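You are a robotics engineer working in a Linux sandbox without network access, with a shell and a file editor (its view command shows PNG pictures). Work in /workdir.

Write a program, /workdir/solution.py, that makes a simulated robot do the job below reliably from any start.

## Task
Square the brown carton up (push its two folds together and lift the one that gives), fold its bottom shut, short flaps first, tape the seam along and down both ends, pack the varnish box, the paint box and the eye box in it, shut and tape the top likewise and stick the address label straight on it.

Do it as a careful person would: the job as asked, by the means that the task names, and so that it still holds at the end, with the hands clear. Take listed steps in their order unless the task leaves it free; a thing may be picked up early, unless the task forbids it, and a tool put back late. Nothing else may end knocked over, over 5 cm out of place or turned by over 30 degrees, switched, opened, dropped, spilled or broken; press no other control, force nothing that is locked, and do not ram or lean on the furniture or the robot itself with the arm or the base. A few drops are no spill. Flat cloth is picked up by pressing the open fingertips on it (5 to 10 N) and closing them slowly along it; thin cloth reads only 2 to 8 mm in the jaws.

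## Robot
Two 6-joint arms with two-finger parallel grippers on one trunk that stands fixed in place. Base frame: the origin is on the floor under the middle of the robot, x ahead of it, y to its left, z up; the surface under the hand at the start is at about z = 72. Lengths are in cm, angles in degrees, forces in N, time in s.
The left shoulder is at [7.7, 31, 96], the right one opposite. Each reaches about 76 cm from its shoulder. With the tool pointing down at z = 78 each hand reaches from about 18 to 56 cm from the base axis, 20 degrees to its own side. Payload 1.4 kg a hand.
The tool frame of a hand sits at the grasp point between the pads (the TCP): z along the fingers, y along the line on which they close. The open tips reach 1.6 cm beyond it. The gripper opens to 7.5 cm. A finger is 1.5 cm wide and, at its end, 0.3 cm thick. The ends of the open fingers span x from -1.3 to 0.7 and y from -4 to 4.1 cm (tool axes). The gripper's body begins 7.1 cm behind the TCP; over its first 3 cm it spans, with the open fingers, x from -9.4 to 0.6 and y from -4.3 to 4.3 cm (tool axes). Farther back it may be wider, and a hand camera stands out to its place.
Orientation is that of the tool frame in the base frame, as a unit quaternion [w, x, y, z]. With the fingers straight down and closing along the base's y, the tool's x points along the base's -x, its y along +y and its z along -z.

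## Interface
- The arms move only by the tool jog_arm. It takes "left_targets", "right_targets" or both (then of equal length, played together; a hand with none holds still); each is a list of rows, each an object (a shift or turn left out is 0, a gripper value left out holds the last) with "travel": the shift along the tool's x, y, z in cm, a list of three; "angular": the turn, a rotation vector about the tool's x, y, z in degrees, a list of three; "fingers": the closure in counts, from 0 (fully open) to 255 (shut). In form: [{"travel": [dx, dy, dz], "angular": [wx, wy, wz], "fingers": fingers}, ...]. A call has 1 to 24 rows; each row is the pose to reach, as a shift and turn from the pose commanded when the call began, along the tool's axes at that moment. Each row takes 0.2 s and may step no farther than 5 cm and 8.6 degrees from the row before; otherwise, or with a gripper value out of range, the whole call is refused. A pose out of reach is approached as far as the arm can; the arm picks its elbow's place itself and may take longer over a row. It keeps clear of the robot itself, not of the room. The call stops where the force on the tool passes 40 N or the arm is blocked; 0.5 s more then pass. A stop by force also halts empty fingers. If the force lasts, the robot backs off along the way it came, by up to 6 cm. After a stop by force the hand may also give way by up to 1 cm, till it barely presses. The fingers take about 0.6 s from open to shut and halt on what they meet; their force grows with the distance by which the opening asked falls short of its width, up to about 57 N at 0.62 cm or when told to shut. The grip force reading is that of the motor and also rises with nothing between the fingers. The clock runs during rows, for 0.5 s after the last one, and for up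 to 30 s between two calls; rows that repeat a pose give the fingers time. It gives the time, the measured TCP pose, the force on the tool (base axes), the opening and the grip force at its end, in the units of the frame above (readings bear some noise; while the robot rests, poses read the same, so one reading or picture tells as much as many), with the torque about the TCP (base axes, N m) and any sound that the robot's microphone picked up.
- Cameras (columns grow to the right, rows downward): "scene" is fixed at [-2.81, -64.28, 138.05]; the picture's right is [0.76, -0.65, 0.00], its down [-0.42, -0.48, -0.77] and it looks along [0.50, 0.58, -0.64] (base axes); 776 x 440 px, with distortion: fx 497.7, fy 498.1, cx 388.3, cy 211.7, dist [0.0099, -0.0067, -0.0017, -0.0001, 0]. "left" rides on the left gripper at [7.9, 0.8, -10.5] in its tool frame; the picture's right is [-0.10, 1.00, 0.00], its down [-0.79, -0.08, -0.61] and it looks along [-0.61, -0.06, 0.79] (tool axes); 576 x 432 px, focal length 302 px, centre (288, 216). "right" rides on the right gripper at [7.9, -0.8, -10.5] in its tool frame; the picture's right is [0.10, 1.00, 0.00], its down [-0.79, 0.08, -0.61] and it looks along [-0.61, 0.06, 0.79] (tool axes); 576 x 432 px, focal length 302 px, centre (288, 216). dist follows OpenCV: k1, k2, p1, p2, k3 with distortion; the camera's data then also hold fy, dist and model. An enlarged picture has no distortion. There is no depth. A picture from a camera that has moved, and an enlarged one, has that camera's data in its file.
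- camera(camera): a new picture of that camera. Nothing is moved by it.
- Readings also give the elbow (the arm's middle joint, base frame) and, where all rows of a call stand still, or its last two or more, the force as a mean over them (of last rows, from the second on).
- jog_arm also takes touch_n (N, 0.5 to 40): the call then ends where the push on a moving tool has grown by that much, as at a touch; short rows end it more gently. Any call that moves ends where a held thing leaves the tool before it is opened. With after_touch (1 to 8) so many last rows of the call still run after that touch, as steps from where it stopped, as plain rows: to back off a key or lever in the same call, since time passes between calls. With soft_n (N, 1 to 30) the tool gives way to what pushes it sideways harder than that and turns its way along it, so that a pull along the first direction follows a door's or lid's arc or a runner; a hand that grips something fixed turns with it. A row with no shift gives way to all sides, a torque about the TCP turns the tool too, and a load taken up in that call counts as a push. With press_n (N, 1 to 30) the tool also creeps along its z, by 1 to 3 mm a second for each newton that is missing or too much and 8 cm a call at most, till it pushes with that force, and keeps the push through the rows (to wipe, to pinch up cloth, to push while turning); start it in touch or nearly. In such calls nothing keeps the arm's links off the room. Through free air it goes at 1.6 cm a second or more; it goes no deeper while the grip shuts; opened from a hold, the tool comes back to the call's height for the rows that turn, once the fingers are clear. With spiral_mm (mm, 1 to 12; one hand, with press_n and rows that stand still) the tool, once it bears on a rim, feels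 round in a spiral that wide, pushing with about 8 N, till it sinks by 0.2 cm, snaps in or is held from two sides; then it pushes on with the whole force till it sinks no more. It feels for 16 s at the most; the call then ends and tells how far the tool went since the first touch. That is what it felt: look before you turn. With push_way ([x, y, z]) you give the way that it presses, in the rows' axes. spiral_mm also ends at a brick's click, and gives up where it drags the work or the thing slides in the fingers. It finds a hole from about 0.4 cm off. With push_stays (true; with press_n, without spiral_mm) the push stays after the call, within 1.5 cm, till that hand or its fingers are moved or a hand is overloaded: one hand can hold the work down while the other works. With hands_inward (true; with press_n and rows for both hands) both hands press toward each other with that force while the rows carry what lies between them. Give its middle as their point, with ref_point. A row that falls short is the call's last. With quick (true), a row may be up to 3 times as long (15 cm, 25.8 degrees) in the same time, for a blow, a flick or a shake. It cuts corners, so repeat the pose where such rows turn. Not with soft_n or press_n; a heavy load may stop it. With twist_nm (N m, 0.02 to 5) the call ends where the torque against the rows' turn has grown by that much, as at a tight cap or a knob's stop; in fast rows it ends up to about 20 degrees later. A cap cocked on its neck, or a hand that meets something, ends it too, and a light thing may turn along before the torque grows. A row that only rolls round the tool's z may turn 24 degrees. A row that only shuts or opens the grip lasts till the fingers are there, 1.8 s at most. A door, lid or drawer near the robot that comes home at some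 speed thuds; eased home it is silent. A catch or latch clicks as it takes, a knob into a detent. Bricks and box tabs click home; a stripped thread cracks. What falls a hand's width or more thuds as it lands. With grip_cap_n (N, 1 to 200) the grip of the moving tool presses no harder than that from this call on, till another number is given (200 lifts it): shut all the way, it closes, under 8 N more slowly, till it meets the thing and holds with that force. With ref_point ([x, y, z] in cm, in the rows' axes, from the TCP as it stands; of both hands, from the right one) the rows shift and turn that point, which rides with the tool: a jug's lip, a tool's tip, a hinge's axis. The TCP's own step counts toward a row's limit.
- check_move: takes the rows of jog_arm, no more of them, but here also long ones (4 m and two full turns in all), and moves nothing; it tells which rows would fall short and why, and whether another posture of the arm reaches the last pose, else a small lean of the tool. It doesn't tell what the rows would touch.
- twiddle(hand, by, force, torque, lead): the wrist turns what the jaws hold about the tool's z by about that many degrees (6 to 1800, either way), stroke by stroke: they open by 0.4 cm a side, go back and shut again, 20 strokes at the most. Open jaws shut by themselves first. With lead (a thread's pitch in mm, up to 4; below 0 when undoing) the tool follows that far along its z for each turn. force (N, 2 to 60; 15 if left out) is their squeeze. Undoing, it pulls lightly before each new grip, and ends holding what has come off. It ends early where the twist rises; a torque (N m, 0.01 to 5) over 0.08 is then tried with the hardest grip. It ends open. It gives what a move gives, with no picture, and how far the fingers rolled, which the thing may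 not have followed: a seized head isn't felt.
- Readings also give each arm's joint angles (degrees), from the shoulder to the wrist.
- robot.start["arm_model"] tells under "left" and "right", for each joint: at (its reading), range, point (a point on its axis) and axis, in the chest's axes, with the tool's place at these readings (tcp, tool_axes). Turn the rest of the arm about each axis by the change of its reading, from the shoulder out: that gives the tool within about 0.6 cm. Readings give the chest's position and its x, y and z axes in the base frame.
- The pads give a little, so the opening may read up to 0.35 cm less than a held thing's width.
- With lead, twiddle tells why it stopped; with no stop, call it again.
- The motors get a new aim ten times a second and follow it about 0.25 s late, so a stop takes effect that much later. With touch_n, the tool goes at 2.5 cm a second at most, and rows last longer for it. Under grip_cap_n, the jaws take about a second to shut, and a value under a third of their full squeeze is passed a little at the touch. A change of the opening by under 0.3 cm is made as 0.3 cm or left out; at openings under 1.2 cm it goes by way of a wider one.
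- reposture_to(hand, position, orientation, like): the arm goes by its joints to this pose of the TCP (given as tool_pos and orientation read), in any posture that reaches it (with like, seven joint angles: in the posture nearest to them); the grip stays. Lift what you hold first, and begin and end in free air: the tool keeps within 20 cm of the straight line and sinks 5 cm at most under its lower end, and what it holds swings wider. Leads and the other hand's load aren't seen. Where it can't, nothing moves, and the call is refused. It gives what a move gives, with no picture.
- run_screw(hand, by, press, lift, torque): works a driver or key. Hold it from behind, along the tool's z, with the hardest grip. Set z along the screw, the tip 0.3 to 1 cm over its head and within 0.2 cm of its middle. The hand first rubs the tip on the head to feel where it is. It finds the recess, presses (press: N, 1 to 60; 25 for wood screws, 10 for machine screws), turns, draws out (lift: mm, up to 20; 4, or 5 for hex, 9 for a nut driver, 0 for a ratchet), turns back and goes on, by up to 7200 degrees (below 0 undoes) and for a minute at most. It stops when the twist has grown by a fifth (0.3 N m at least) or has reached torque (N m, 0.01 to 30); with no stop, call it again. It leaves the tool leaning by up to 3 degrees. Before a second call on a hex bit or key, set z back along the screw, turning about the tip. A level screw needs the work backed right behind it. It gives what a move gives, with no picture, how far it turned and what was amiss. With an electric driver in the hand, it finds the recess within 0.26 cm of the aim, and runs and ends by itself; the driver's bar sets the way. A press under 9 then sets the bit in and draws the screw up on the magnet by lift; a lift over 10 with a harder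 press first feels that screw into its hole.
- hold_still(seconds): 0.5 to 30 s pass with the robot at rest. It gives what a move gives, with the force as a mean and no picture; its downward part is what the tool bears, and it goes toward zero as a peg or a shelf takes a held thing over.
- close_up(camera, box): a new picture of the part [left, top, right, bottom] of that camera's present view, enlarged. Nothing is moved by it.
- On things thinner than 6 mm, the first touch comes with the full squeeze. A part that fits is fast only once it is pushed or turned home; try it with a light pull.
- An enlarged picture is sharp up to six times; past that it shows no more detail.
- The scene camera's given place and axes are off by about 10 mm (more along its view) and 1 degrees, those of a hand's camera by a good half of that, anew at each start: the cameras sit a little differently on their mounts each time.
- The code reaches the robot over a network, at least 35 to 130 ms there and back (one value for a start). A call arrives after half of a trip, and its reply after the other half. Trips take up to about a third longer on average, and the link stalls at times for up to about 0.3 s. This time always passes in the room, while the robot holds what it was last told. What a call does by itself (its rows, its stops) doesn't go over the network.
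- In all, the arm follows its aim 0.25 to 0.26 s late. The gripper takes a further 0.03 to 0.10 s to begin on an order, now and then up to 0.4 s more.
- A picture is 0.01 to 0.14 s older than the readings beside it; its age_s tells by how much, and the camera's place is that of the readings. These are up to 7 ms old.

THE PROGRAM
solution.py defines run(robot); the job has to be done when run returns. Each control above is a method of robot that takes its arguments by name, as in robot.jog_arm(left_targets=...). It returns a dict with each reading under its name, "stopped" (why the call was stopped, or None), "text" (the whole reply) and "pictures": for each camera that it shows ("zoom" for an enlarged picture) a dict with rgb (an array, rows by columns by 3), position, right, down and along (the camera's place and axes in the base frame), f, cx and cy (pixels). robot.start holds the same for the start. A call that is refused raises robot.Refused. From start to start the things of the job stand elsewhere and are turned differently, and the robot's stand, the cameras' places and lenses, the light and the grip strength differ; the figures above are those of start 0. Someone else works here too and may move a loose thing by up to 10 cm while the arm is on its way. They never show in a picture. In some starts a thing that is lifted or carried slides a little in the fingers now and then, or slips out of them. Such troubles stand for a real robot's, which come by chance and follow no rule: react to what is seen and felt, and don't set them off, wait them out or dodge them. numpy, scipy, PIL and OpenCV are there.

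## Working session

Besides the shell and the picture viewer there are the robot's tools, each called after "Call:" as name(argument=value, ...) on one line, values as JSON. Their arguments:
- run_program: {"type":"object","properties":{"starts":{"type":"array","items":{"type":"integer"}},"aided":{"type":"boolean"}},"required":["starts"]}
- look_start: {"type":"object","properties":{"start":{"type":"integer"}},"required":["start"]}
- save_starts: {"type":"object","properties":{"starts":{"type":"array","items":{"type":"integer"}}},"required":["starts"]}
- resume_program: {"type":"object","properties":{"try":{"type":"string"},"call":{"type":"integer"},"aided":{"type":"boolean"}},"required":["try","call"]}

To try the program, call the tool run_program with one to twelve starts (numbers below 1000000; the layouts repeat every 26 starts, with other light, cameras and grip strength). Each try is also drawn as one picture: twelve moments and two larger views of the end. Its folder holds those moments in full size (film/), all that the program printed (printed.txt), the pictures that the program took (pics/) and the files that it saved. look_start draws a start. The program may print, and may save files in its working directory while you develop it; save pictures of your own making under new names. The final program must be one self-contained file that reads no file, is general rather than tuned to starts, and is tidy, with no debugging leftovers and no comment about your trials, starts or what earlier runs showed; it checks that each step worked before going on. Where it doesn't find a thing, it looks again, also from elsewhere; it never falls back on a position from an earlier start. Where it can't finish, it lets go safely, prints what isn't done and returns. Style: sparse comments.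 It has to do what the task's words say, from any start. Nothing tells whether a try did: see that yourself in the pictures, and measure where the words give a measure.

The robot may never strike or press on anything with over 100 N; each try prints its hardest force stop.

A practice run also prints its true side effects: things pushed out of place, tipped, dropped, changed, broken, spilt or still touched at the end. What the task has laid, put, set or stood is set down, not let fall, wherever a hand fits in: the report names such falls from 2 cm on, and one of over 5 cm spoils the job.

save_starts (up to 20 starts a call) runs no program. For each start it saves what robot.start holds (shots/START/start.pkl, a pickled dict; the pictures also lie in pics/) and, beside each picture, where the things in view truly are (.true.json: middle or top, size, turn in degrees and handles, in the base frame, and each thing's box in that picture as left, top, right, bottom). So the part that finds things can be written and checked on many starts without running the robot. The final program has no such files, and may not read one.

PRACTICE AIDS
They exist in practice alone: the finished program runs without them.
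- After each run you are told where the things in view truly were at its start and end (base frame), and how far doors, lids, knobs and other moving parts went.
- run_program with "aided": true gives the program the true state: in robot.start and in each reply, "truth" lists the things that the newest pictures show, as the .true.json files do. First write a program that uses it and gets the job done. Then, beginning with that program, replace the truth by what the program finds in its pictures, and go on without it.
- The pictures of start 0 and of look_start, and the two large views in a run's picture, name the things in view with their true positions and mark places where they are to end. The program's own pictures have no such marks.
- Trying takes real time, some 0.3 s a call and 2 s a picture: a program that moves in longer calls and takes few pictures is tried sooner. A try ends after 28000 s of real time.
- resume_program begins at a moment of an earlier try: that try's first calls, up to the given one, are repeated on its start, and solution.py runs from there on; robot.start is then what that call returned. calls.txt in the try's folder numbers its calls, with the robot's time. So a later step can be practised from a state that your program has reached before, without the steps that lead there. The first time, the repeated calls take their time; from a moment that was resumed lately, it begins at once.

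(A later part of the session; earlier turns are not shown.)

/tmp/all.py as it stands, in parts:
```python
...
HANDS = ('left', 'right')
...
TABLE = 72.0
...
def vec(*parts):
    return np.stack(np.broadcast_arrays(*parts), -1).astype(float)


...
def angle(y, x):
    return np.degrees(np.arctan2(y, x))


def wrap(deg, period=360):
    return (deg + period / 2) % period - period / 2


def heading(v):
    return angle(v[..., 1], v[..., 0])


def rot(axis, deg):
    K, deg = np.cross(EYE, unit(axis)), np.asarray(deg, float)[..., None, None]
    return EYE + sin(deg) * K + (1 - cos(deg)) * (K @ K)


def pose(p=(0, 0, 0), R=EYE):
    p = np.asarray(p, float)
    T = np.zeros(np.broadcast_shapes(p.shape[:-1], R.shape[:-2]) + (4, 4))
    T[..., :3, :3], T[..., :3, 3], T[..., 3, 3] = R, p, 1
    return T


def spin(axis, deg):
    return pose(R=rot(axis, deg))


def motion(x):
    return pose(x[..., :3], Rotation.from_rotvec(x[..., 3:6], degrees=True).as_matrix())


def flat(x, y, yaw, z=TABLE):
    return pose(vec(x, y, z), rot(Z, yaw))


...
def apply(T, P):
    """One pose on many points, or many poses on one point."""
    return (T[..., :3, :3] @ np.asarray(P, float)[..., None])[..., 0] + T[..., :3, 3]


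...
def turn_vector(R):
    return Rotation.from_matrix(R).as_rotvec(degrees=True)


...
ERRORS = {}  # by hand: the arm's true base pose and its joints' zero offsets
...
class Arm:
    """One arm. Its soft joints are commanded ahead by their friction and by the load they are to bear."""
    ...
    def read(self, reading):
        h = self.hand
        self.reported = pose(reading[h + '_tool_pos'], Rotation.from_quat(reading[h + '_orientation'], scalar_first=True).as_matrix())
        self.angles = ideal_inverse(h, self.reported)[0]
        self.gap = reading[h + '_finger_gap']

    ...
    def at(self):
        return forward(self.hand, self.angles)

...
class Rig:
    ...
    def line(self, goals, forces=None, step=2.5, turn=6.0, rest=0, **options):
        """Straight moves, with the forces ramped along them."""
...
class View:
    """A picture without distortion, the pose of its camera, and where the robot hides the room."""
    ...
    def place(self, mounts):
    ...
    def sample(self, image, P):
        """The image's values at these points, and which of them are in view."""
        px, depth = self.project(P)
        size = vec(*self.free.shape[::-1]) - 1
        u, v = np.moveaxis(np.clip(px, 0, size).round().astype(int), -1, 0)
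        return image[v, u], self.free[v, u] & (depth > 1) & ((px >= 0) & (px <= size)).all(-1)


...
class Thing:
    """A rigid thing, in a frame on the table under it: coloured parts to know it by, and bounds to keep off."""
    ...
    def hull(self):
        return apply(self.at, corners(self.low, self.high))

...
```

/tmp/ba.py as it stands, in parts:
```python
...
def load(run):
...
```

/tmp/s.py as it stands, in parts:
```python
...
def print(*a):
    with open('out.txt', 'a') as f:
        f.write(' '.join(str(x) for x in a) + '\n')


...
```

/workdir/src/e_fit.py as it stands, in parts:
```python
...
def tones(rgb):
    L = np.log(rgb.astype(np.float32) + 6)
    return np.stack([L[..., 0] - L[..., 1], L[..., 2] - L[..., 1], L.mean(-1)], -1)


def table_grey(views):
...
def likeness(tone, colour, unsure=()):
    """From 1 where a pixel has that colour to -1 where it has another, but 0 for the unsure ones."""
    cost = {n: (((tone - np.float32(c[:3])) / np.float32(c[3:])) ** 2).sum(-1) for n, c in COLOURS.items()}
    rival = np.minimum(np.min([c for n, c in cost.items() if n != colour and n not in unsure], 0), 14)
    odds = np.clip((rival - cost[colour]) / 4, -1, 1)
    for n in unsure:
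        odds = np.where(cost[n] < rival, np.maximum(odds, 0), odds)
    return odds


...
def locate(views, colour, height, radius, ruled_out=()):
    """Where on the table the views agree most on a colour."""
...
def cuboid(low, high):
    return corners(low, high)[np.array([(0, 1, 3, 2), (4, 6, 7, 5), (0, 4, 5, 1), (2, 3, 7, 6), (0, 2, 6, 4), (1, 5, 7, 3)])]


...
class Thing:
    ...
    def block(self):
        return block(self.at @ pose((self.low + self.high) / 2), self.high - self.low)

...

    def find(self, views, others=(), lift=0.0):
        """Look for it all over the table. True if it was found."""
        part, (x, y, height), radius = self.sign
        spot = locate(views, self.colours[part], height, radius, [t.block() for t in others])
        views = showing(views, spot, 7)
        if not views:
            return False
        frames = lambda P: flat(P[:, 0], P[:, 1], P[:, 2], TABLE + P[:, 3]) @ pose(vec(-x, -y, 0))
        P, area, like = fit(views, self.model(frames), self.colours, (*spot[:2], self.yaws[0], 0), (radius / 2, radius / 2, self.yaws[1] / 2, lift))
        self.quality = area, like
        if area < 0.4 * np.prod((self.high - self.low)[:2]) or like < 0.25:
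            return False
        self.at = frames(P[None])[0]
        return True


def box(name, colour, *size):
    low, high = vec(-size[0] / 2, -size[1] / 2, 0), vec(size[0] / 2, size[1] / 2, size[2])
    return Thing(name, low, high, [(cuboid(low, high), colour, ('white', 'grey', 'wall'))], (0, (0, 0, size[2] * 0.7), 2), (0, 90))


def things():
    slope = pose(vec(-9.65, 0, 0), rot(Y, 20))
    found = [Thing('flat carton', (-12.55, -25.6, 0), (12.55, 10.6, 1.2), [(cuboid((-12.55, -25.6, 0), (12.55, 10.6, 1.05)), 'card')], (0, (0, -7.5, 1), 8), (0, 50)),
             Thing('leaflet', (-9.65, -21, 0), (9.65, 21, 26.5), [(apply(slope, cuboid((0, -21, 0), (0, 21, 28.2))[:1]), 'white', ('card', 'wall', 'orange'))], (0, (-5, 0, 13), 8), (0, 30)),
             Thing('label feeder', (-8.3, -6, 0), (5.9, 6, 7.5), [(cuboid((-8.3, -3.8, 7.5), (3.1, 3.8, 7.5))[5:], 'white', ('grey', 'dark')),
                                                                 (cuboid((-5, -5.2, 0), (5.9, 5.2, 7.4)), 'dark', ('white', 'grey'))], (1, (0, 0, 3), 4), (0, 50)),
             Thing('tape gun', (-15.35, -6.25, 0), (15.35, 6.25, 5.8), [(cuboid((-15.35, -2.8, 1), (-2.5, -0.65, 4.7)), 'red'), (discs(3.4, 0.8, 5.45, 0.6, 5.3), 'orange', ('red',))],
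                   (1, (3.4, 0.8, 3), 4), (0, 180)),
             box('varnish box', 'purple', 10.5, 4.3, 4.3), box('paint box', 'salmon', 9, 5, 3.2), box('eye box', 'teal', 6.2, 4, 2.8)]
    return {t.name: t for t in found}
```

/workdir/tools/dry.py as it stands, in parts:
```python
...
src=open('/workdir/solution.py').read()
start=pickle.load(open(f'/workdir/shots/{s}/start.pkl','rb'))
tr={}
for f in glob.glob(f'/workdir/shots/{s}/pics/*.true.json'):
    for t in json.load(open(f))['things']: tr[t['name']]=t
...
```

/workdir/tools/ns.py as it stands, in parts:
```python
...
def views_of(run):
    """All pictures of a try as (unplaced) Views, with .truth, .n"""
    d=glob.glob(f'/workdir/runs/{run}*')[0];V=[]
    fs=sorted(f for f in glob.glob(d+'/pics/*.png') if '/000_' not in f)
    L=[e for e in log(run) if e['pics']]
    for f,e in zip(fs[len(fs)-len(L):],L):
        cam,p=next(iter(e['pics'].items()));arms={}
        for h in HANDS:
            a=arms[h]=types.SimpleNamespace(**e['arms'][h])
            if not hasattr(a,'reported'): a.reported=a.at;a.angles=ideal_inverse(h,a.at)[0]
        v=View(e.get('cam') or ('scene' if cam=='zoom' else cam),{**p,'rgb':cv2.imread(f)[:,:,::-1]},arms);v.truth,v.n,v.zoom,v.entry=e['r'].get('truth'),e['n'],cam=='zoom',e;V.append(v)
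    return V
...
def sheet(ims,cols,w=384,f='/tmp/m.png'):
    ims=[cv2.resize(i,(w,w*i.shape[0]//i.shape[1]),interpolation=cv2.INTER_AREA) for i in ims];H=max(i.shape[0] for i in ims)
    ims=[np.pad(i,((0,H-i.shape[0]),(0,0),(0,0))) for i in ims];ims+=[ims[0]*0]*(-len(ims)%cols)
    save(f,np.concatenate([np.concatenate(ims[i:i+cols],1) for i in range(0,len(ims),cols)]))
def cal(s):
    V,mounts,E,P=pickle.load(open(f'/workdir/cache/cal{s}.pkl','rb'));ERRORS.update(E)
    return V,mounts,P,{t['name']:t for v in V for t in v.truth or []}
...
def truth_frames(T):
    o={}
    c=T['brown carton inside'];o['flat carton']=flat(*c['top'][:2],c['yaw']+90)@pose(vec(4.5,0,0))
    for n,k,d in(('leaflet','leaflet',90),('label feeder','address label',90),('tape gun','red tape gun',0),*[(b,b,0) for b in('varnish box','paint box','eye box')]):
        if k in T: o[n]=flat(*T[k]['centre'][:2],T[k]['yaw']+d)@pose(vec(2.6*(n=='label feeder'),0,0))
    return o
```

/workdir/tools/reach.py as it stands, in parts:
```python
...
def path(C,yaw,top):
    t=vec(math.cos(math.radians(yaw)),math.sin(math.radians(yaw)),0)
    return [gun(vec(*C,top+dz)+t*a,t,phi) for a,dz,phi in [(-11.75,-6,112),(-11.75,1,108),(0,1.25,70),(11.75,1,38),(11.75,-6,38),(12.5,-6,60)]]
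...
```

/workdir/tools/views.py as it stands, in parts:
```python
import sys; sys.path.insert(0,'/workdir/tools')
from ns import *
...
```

View /tmp/m.png

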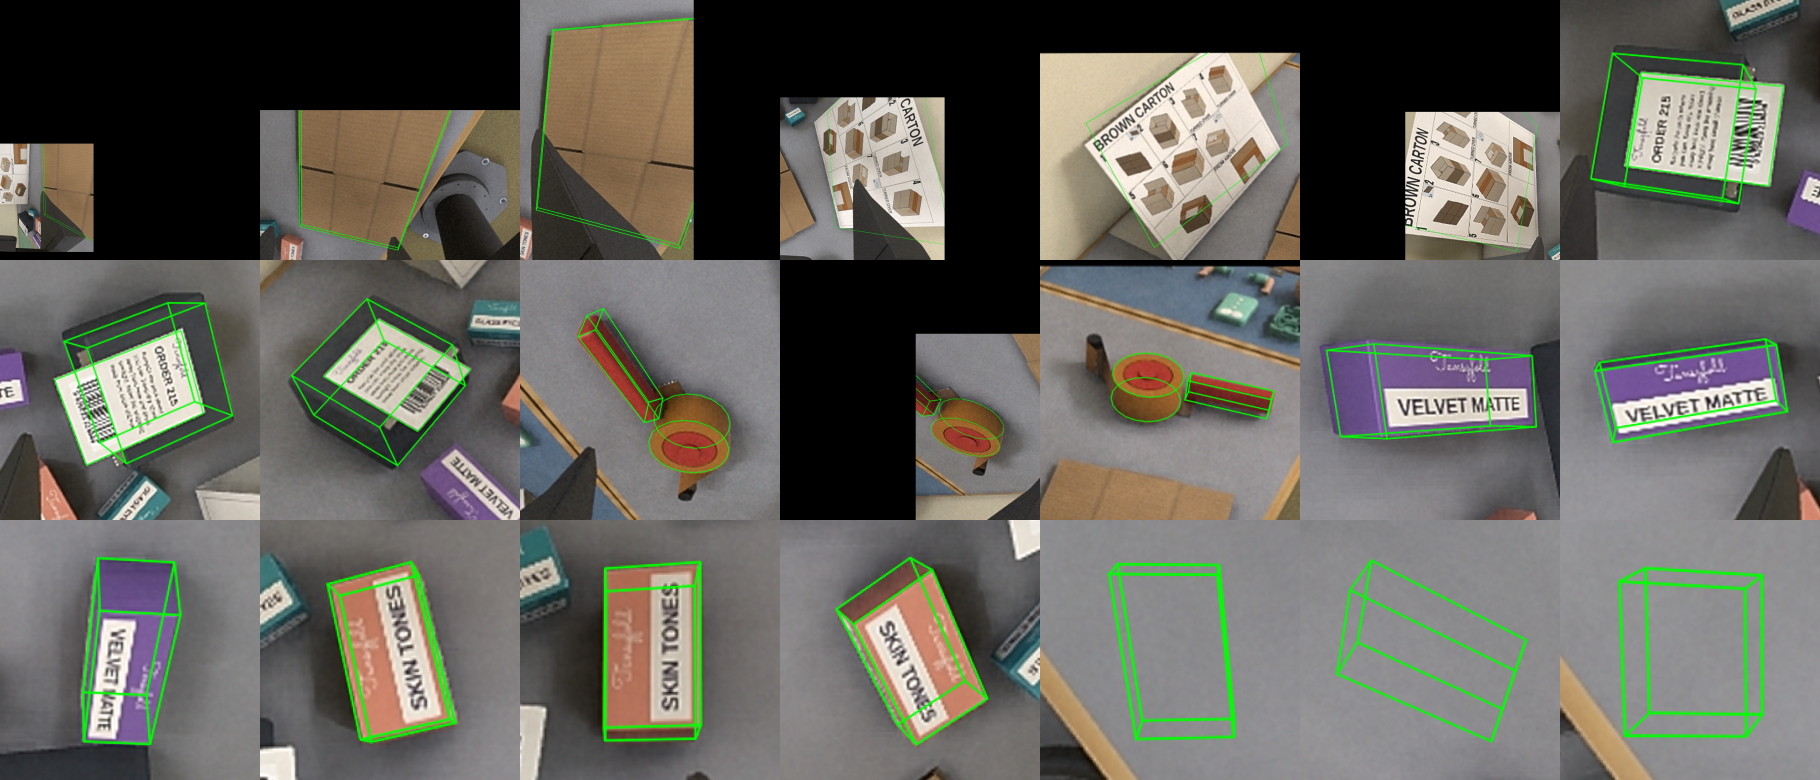

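```bash
cd /workdir && python3 - <<'E'
s=open('src/e_fit.py').read()
s=s.replace("for n, c in cost.items() if n != colour and n not in unsure], 0), 14)","for n, c in cost.items() if n != colour], 0), 14)").replace("cost[n] < rival","cost[n] <= rival")
s=s.replace("colour, ('white', 'grey', 'wall'))","colour, ('white', 'wall'))")
s=s.replace("rot(Y, 20))","rot(Y, 26.8))").replace("(0, 21, 28.2)","(0, 21, 29.7)").replace("(0, (-5, 0, 13), 8)","(0, (-3, 0, 13), 8)")
s=s.replace("cuboid((-5, -5.2, 0), (5.9, 5.2, 7.4)), 'dark', ('white', 'grey'))","cuboid((-5, -6, 0), (5.9, 6, 7.3)), 'dark', ('white',))")
s=s.replace("def find(self, views, others=(), lift=0.0):","def find(self, views, others=(), lift=0.0, spot=None):").replace("        spot = locate(views, self.colours[part], height, radius, [t.block() for t in others])\n","        if spot is None:\n            spot = locate(views, self.colours[part], height, radius, [t.block() for t in others])\n")
s+='''

def front_edge(views):
    """The x of the table's edge, from where the floor ends."""
    points = vec(*np.meshgrid(np.arange(8, 48, 0.25), np.arange(-60.0, 25), indexing='ij'), TABLE)
    floor, seen = np.zeros((2, len(points)))
    for v in views:
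        tone, ok = v.sample(tones(v.rgb) - v.grey, points)
        on_table = np.maximum(likeness(tone, 'grey'), likeness(tone, 'card')) > 0
        floor, seen = floor + (ok & ~on_table).sum(1), seen + ok.sum(1)
    return points[np.cumsum((floor - 0.45 * seen) / (seen + 20)).argmax(), 0, 0]


def levelling(places):
    """The motion that brings the plane through the things' feet to the table's height."""
    middle = places.mean(0)
    A = np.concatenate([vec(1, *(places - middle)[:, :2].T), np.diag([0, 12, 12])])
    rise, by_x, by_y = np.linalg.lstsq(A, np.r_[places[:, 2] - TABLE, 0, 0, 0], rcond=None)[0]
    return pose(middle) @ motion(vec(0, 0, -rise, *np.degrees([-by_y, by_x, 0]))) @ pose(-middle)
'''
open('src/e_fit.py','w').write(s)
E
cat > /tmp/a.py <<'E'
import sys; sys.path.insert(0,'/workdir/tools')
from ns import *
ims=[]
for s in sys.argv[1:]:
    V,m,P,T=cal(s);G=truth_frames(T)
    for c in m:
        g=table_grey([w for w in V if w.camera==c])
        for v in V:
            if v.camera==c: v.grey=g
    S=things();done=[];Q=P[(P[:,2]>81)&(P[:,2]<100)&(abs(P[:,1]+15)<45)&(P[:,0]>45)&(P[:,0]<100)]
    for n,t in S.items():
        ok=t.find(V,done,0.6,np.median(Q,0) if n=='leaflet' else None)
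        if not ok: print(s,n,'NOT FOUND',t.quality);continue
        done.append(t)
    W=levelling(np.array([t.at[:3,3] for t in done if t.name!='leaflet']))
    A=np.array([(W@t.at)[:3,3] for t in done if t.name!='leaflet']);B=np.array([G[t.name][:3,3] for t in done if t.name!='leaflet'])
    yaw=np.degrees(np.angle((((B-B.mean(0))@(1,1j,0))*np.conj((A-A.mean(0))@(1,1j,0))).sum()));F=pose(B.mean(0)*(1,1,0))@spin(Z,yaw)@pose(-A.mean(0)*(1,1,0))
    print(s,'level',turn_vector(W[:3,:3]),'yaw %.1f'%yaw,(B-A).mean(0),'edge',front_edge(V)-T['gift tray']['centre'][0],len(Q))
    for t in done:
        n=t.name;at=F@W@t.at;print('   ',n.ljust(13),at[:3,3]-G.get(n,pose())[:3,3],'%.1f'%wrap(heading(at[:3,0])-heading(G.get(n,pose())[:3,0]),180),np.round(t.quality,2))
E
python3 /tmp/a.py 33 29 38 26 27 46
```

```text
33 level [-0.02 -0.29  0.  ] yaw -0.2 [ 0.44  0.42 -0.  ] edge -2.049999999999997 111
    flat carton   [-0.08 -0.3  -0.22] 0.8 [4733.75    0.96]
    leaflet       [ 0.27 -0.02 -0.01] -0.2 [6159.44    0.57]
    label feeder  [ 0.08  0.08 -0.03] -0.4 [1769.14    0.43]
    tape gun      [ 0.06 -0.13  0.08] -0.8 [694.26   0.54]
    varnish box   [-0.09  0.09  0.14] -0.0 [474.53   0.55]
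    paint box     [ 0.08  0.21 -0.02] -0.3 [389.95   0.57]
    eye box       [-0.05  0.06  0.05] 0.1 [235.04   0.6 ]
29 level [ 0.06 -0.19  0.  ] yaw -0.2 [ 0.92 -0.11 -0.  ] edge -2.3000000000000007 129
    flat carton   [-0.13 -0.13  0.11] 0.1 [4460.35    0.96]
    leaflet       [ 1.84 -0.27 -0.04] -0.1 [6399.67    0.53]
    label feeder  [ 0.17  0.09 -0.01] 0.5 [1800.28    0.45]
    tape gun      [ 0.04 -0.04 -0.06] -1.1 [671.95   0.52]
    varnish box   [ 0.03  0.14 -0.1 ] -0.1 [421.31   0.65]
    paint box     [-0.09 -0.    0.01] -0.2 [398.53   0.47]
    eye box       [-0.03 -0.05  0.06] -0.5 [242.87   0.43]
38 level [ 0.1  -0.04  0.  ] yaw -0.2 [ 0.38  0.08 -0.  ] edge -1.3000000000000007 126
    flat carton   [-0.25 -0.21 -0.14] 1.2 [4120.73    0.96]
    leaflet       [ 1.1  -0.23  0.64] 0.1 [5253.17    0.53]
    label feeder  [ 0.23  0.07 -0.01] 0.0 [1791.95    0.49]
    tape gun      [ 0.15 -0.19  0.07] -1.7 [589.91   0.5 ]
    varnish box   [-0.11  0.12  0.05] -0.1 [461.71   0.58]
    paint box     [-0.06 -0.04 -0.01] -0.7 [438.75   0.49]
    eye box       [0.04 0.26 0.02] -1.2 [241.47   0.6 ]
26 level [ 0.17 -0.5   0.  ] yaw -0.7 [-0.48 -0.59  0.  ] edge 0.4499999999999993 153
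    flat carton   [-0.15 -0.29 -0.1 ] 0.5 [3820.91    0.93]
    leaflet       [ 0.06 -0.21  0.62] -0.2 [5469.23    0.52]
    label feeder  [ 0.09  0.13 -0.06] -0.2 [1766.06    0.52]
    tape gun      [ 0.06 -0.23  0.04] 0.6 [516.73   0.49]
    varnish box   [-0.11  0.1   0.04] -0.1 [461.77   0.61]
    paint box     [-0.01  0.06  0.07] 0.3 [419.74   0.6 ]
    eye box       [ 0.12  0.24 -0.  ] 1.1 [258.18   0.67]
27 level [ 0.22 -0.32  0.  ] yaw -0.1 [ 0.35 -0.03 -0.  ] edge 5.449999999999999 98
    flat carton   [-0.16 -0.42 -0.28] -0.4 [3812.02    0.76]
    leaflet       [-0.09 -0.33  0.54] -0.4 [5177.3     0.51]
    label feeder  [ 0.08 -0.04 -0.05] -0.5 [1749.07    0.5 ]
    tape gun      [0.09 0.06 0.1 ] -0.9 [494.36   0.5 ]
    varnish box   [ 0.06  0.04 -0.03] -0.5 [416.49   0.71]
    paint box     [0.01 0.21 0.08] -0.3 [355.54   0.44]
    eye box       [-0.08  0.14  0.17] 0.7 [265.82   0.55]
46 level [ 0.17 -0.35  0.  ] yaw 0.4 [-0.66  0.02  0.  ] edge -0.3000000000000007 112
    flat carton   [-0.08 -0.31  0.04] 0.4 [4217.73    0.94]
    leaflet       [ 1.07 -0.01  0.43] 0.3 [5886.8     0.51]
    label feeder  [ 0.11 -0.09  0.03] -0.0 [1761.86    0.44]
    tape gun      [ 0.02 -0.04 -0.05] -0.9 [598.6    0.52]
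    varnish box   [-0.04  0.06 -0.05] -0.8 [414.67   0.51]
    paint box     [ 0.09  0.28 -0.11] 0.2 [428.8    0.44]
    eye box       [-0.1   0.1   0.15] 0.9 [245.7    0.53]
```

```bash
cd /workdir
cat > /tmp/a.py <<'E'
import sys; sys.path.insert(0,'/workdir/tools')
from ns import *
out={};ims=[]
for s in range(26):
    st=pickle.load(open(f'shots/{s}/start.pkl','rb'));T={}
    for f in glob.glob(f'shots/{s}/pics/*.true.json'):
        for t in json.load(open(f))['things']: T[t['name']]=t
    arms={h:Arm(h,st) for h in HANDS};V=[View(c,p,arms) for c,p in st['pictures'].items()]
    m={'scene':(None,pose()),**{v.camera:(v.mount,pose()) for v in V if v.camera in HANDS}}
    for v in V: v.place(m);v.grey=table_grey([v])
    G=truth_frames(T);S=things();sc=[v for v in V if v.camera=='scene']
    K=G['flat carton'];e=front_edge(V)
    if 'gift tray' in T: e=T['gift tray']['centre'][0]-1.3
    else: e=min((19,24,29,34),key=lambda x:abs(x+14.5-apply(K,vec(0,-7.5,0))[0]))
    if 'tape gun' not in G:
        if S['tape gun'].find(sc) or S['tape gun'].find(V): G['tape gun']=S['tape gun'].at
        else: G['tape gun']=flat(e+22,apply(K,vec(0,-42,0))[1],0);print(s,'gun guessed')
    if 'leaflet' not in G:
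        S['leaflet'].find(sc,spot=vec(e+45,-18,85));G['leaflet']=S['leaflet'].at if S['leaflet'].at is not None else flat(e+48,-18,0)
    out[s]=G,e
    im=np.full((200,300,3),255,np.uint8);px=lambda P:vec(125-P[...,1]*2.2,230-P[...,0]*2.4).astype(np.int32)
    cv2.line(im,px(vec(e,60,0)),px(vec(e,-80,0)),(0,0,0));cv2.line(im,px(vec(0,0,0)),px(vec(90,0,0)),(200,200,200));cv2.line(im,px(vec(40,60,0)),px(vec(40,-80,0)),(200,200,200))
    for (n,t),c in zip(S.items(),[(170,110,50),(150,150,150),(0,0,0),(255,0,0),(130,0,200),(255,140,140),(0,200,200)]):
        t.at=G[n];cv2.polylines(im,[cv2.convexHull(px(t.hull()))],True,c,2)
    cv2.putText(im,str(s),(3,195),0,.6,(0,0,0));ims.append(im)
    f=lambda n:'%.0f,%.0f,%.0f'%(*G[n][:2,3],heading(G[n][:3,0]))
    print(s,'e',round(e),'C',f('flat carton'),'L',f('leaflet'),'F',f('label feeder'),'G',f('tape gun'))
pickle.dump(out,open('cache/layouts.pkl','wb'));sheet(ims,7,280)
E
python3 /tmp/a.py
```

```text
0 gun guessed
0 e 24 C 45,-16,-32 L 74,-25,2 F 62,6,13 G 46,-52,0
1 e 19 C 34,-15,0 L 64,-26,-2 F 60,9,22 G 49,-57,7
2 e 34 C 51,-21,20 L 82,-25,0 F 56,2,-14 G 56,-56,7
3 gun guessed
3 e 29 C 43,-12,12 L 83,-21,-2 F 67,18,-1 G 51,-53,0
4 gun guessed
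4 e 24 C 39,-14,0 L 69,-22,0 F 53,12,0 G 46,-56,0
5 e 24 C 44,-30,-2 L 77,-28,5 F 58,2,0 G 46,-63,1
6 gun guessed
6 e 29 C 45,-24,1 L 78,-30,4 F 62,10,-1 G 51,-66,0
7 e 34 C 50,-19,2 L 83,-23,3 F 63,10,-29 G 63,-52,3
8 gun guessed
8 e 24 C 44,-20,0 L 75,-30,-0 F 58,7,0 G 46,-62,0
9 gun guessed
9 e 29 C 49,-9,-32 L 79,-8,-1 F 54,12,-18 G 51,-45,0
10 e 24 C 40,-14,-2 L 71,-9,-4 F 51,27,-12 G 47,-49,6
11 e 24 C 36,-22,12 L 68,-27,-3 F 55,4,14 G 46,-59,-8
12 e 29 C 43,-22,1 L 80,-25,1 F 63,7,0 G 50,-58,12
13 e 24 C 36,-6,10 L 68,-15,1 F 60,16,11 G 60,-51,-11
14 gun guessed
14 e 24 C 40,-0,-8 L 70,-13,0 F 53,22,0 G 46,-42,0
15 gun guessed
15 e 34 C 47,-17,1 L 78,-25,-9 F 70,9,-29 G 56,-59,0
16 gun guessed
16 e 29 C 46,-15,-2 L 82,-19,-1 F 67,15,-17 G 51,-57,0
17 e 29 C 44,-22,1 L 73,-27,-1 F 56,5,-10 G 48,-65,36
18 gun guessed
18 e 24 C 37,-6,25 L 71,-15,0 F 52,30,32 G 46,-44,0
19 e 29 C 43,-10,7 L 81,-26,-7 F 62,14,35 G 62,-57,-10
20 gun guessed
20 e 29 C 43,-10,13 L 79,-18,1 F 70,14,12 G 51,-51,0
21 gun guessed
21 e 24 C 39,-10,0 L 76,-14,-0 F 53,17,0 G 46,-52,0
22 e 34 C 46,-10,2 L 81,-21,-8 F 69,16,-12 G 52,-54,7
23 e 34 C 48,-1,-4 L 82,-1,5 F 61,21,-15 G 55,-38,22
24 gun guessed
24 e 29 C 43,-13,25 L 84,-26,-6 F 63,16,18 G 51,-51,0
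25 gun guessed
25 e 24 C 39,-20,0 L 69,-27,0 F 53,7,0 G 46,-62,0
```

View /tmp/m.png

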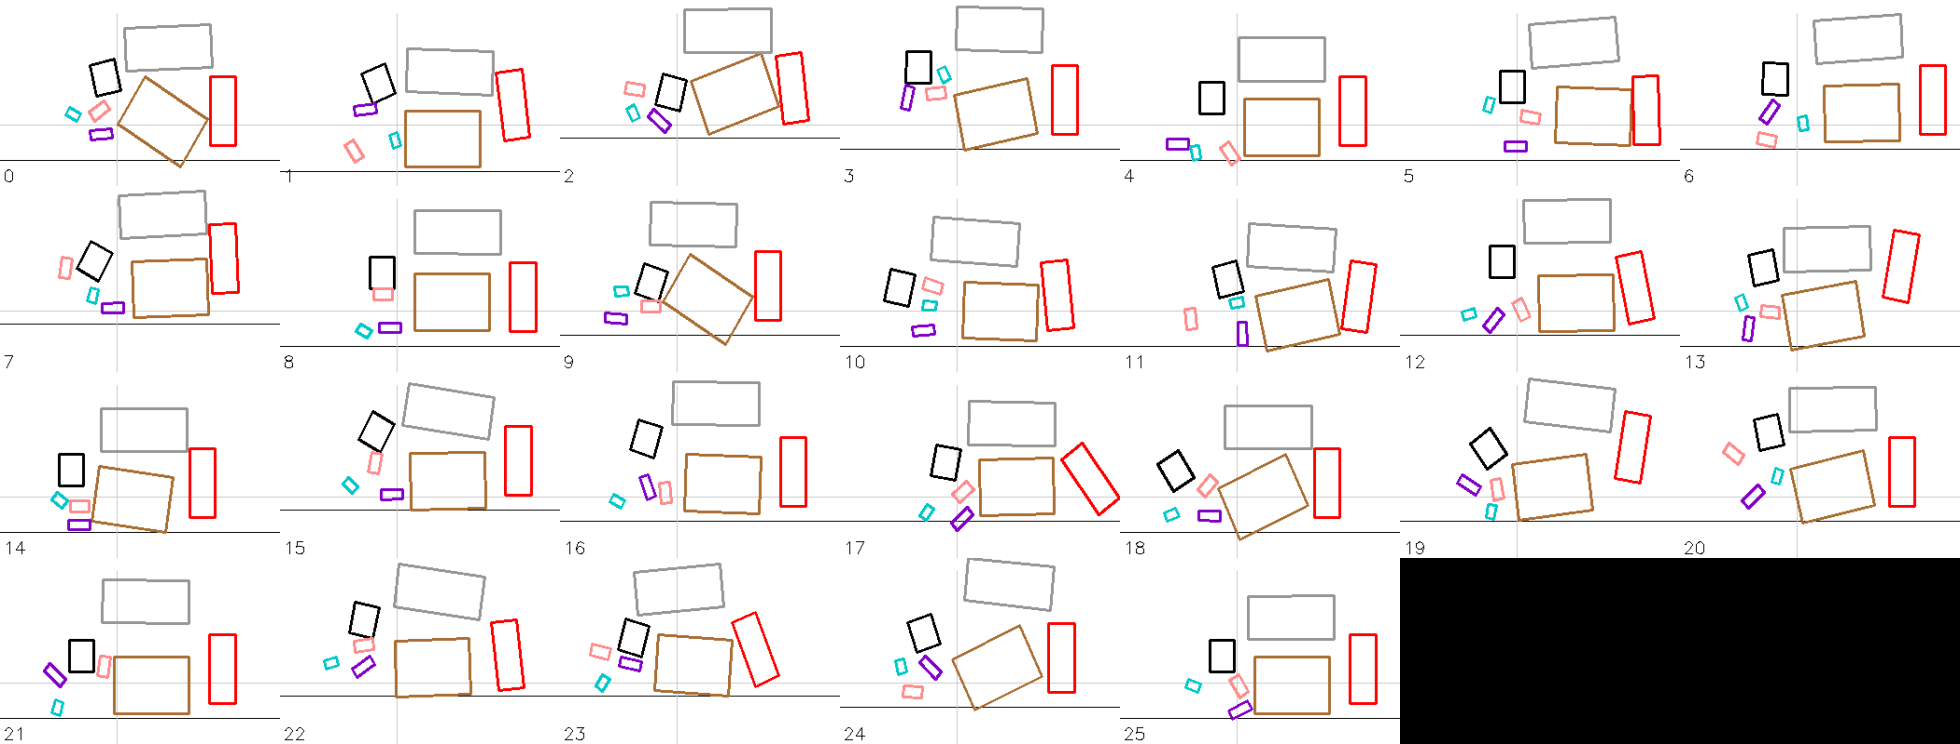

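```bash
cd /workdir
awk '/^def true_flat/{f=1} f' runs/033_start30/solution.py | awk '/^def over_bend/{g=1} g' | sed -n '20,90p' | cut -c1-220; cut -c1-170 runs/033_start30/out.txt | tail -22
```

```text
63 down C [ 39.8 -19.7  84.7] hd -18 top [-0.    0.01 -1.  ] roll 1 th 118.5 
66 free C [ 39.9 -15.6  84.6] hd -12 top [ 0. -0. -1.] roll 0 th 91.3 
69 by C [ 39.9 -15.6  84.6] hd -12 top [-0.  0. -1.] roll 0 th 91.3 
71 0 C [ 39.9 -15.5  84.6] hd -12 top [ 0. -0. -1.] roll 0 th 89.6 
      [-0.1  0.3  0.3] [-0.1 -0.  -0.1]
73 30 C [ 39.9 -15.5  84.6] hd -12 top [ 0.  0. -1.] roll 0 th 89.5 Bl=11 Br=19
      [-1.  -3.3 -0.7] [ 0.3  3.  -1.3]
75 60 C [ 39.9 -15.5  84.6] hd -11 top [ 0. -0. -1.] roll 0 th 84.1 Bb=-3 Bl=10 Br=48
      [-1.7 -5.1 -1. ] [ 0.7  4.1 -2.8]
77 90 C [ 39.3 -18.4  84.6] hd -10 top [ 0.  0. -1.] roll 0 th 87.4 Bl=14 Br=83
      [-1.  -4.7 -3.2] [ 0.4  3.3 -2.6]
79 115 C [ 37.8 -24.   84.6] hd -8 top [-0.  0. -1.] roll 0 th 84.3 Bl=2 Br=40
      [ 0.1  0.4 -0.9] [ 0.1 -0.   0. ]
81 135 C [ 38.1 -24.3  84.6] hd -8 top [ 0.  0. -1.] roll 0 th 85.4 Bl=5 Br=40 Tb=4
      [ 1.7  0.2 -4.8] [ 0.  -0.1 -0.3]
83 150 C [ 38.  -24.4  84.6] hd -8 top [ 0.  0. -1.] roll 0 th 84.3 Br=40
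      [ 0.5  0.3 -2.2] [-0.2 -0.1  0.7]
85  C [ 38.  -24.4  84.6] hd -8 top [ 0.  0. -1.] roll 0 th 84.3 Br=40
87  C [ 38.  -24.4  84.6] hd -8 top [ 0.  0. -1.] roll 0 th 84.3 Br=40
```

```bash
cd /workdir; wc -l src/*.py exp/*.py tools/* dev.py
```

```text
  185 src/a_kin.py
  111 src/b_plan.py
  129 src/c_rig.py
  150 src/d_sight.py
  217 src/e_fit.py
   18 exp/cap.py
   28 exp/e1.py
   37 exp/e2.py
   84 exp/gun.py
   58 exp/sq.py
   57 exp/tape1.py
   28 exp/tripod.py
  178 exp/up.py
   17 tools/b.py
   29 tools/dry.py
   12 tools/mont.py
   46 tools/ns.py
    4 tools/r.sh
   41 tools/reach.py
    4 tools/truth.pkl
   62 tools/views.py
   33 tools/vt.py
  133 dev.py
 1661 total
```

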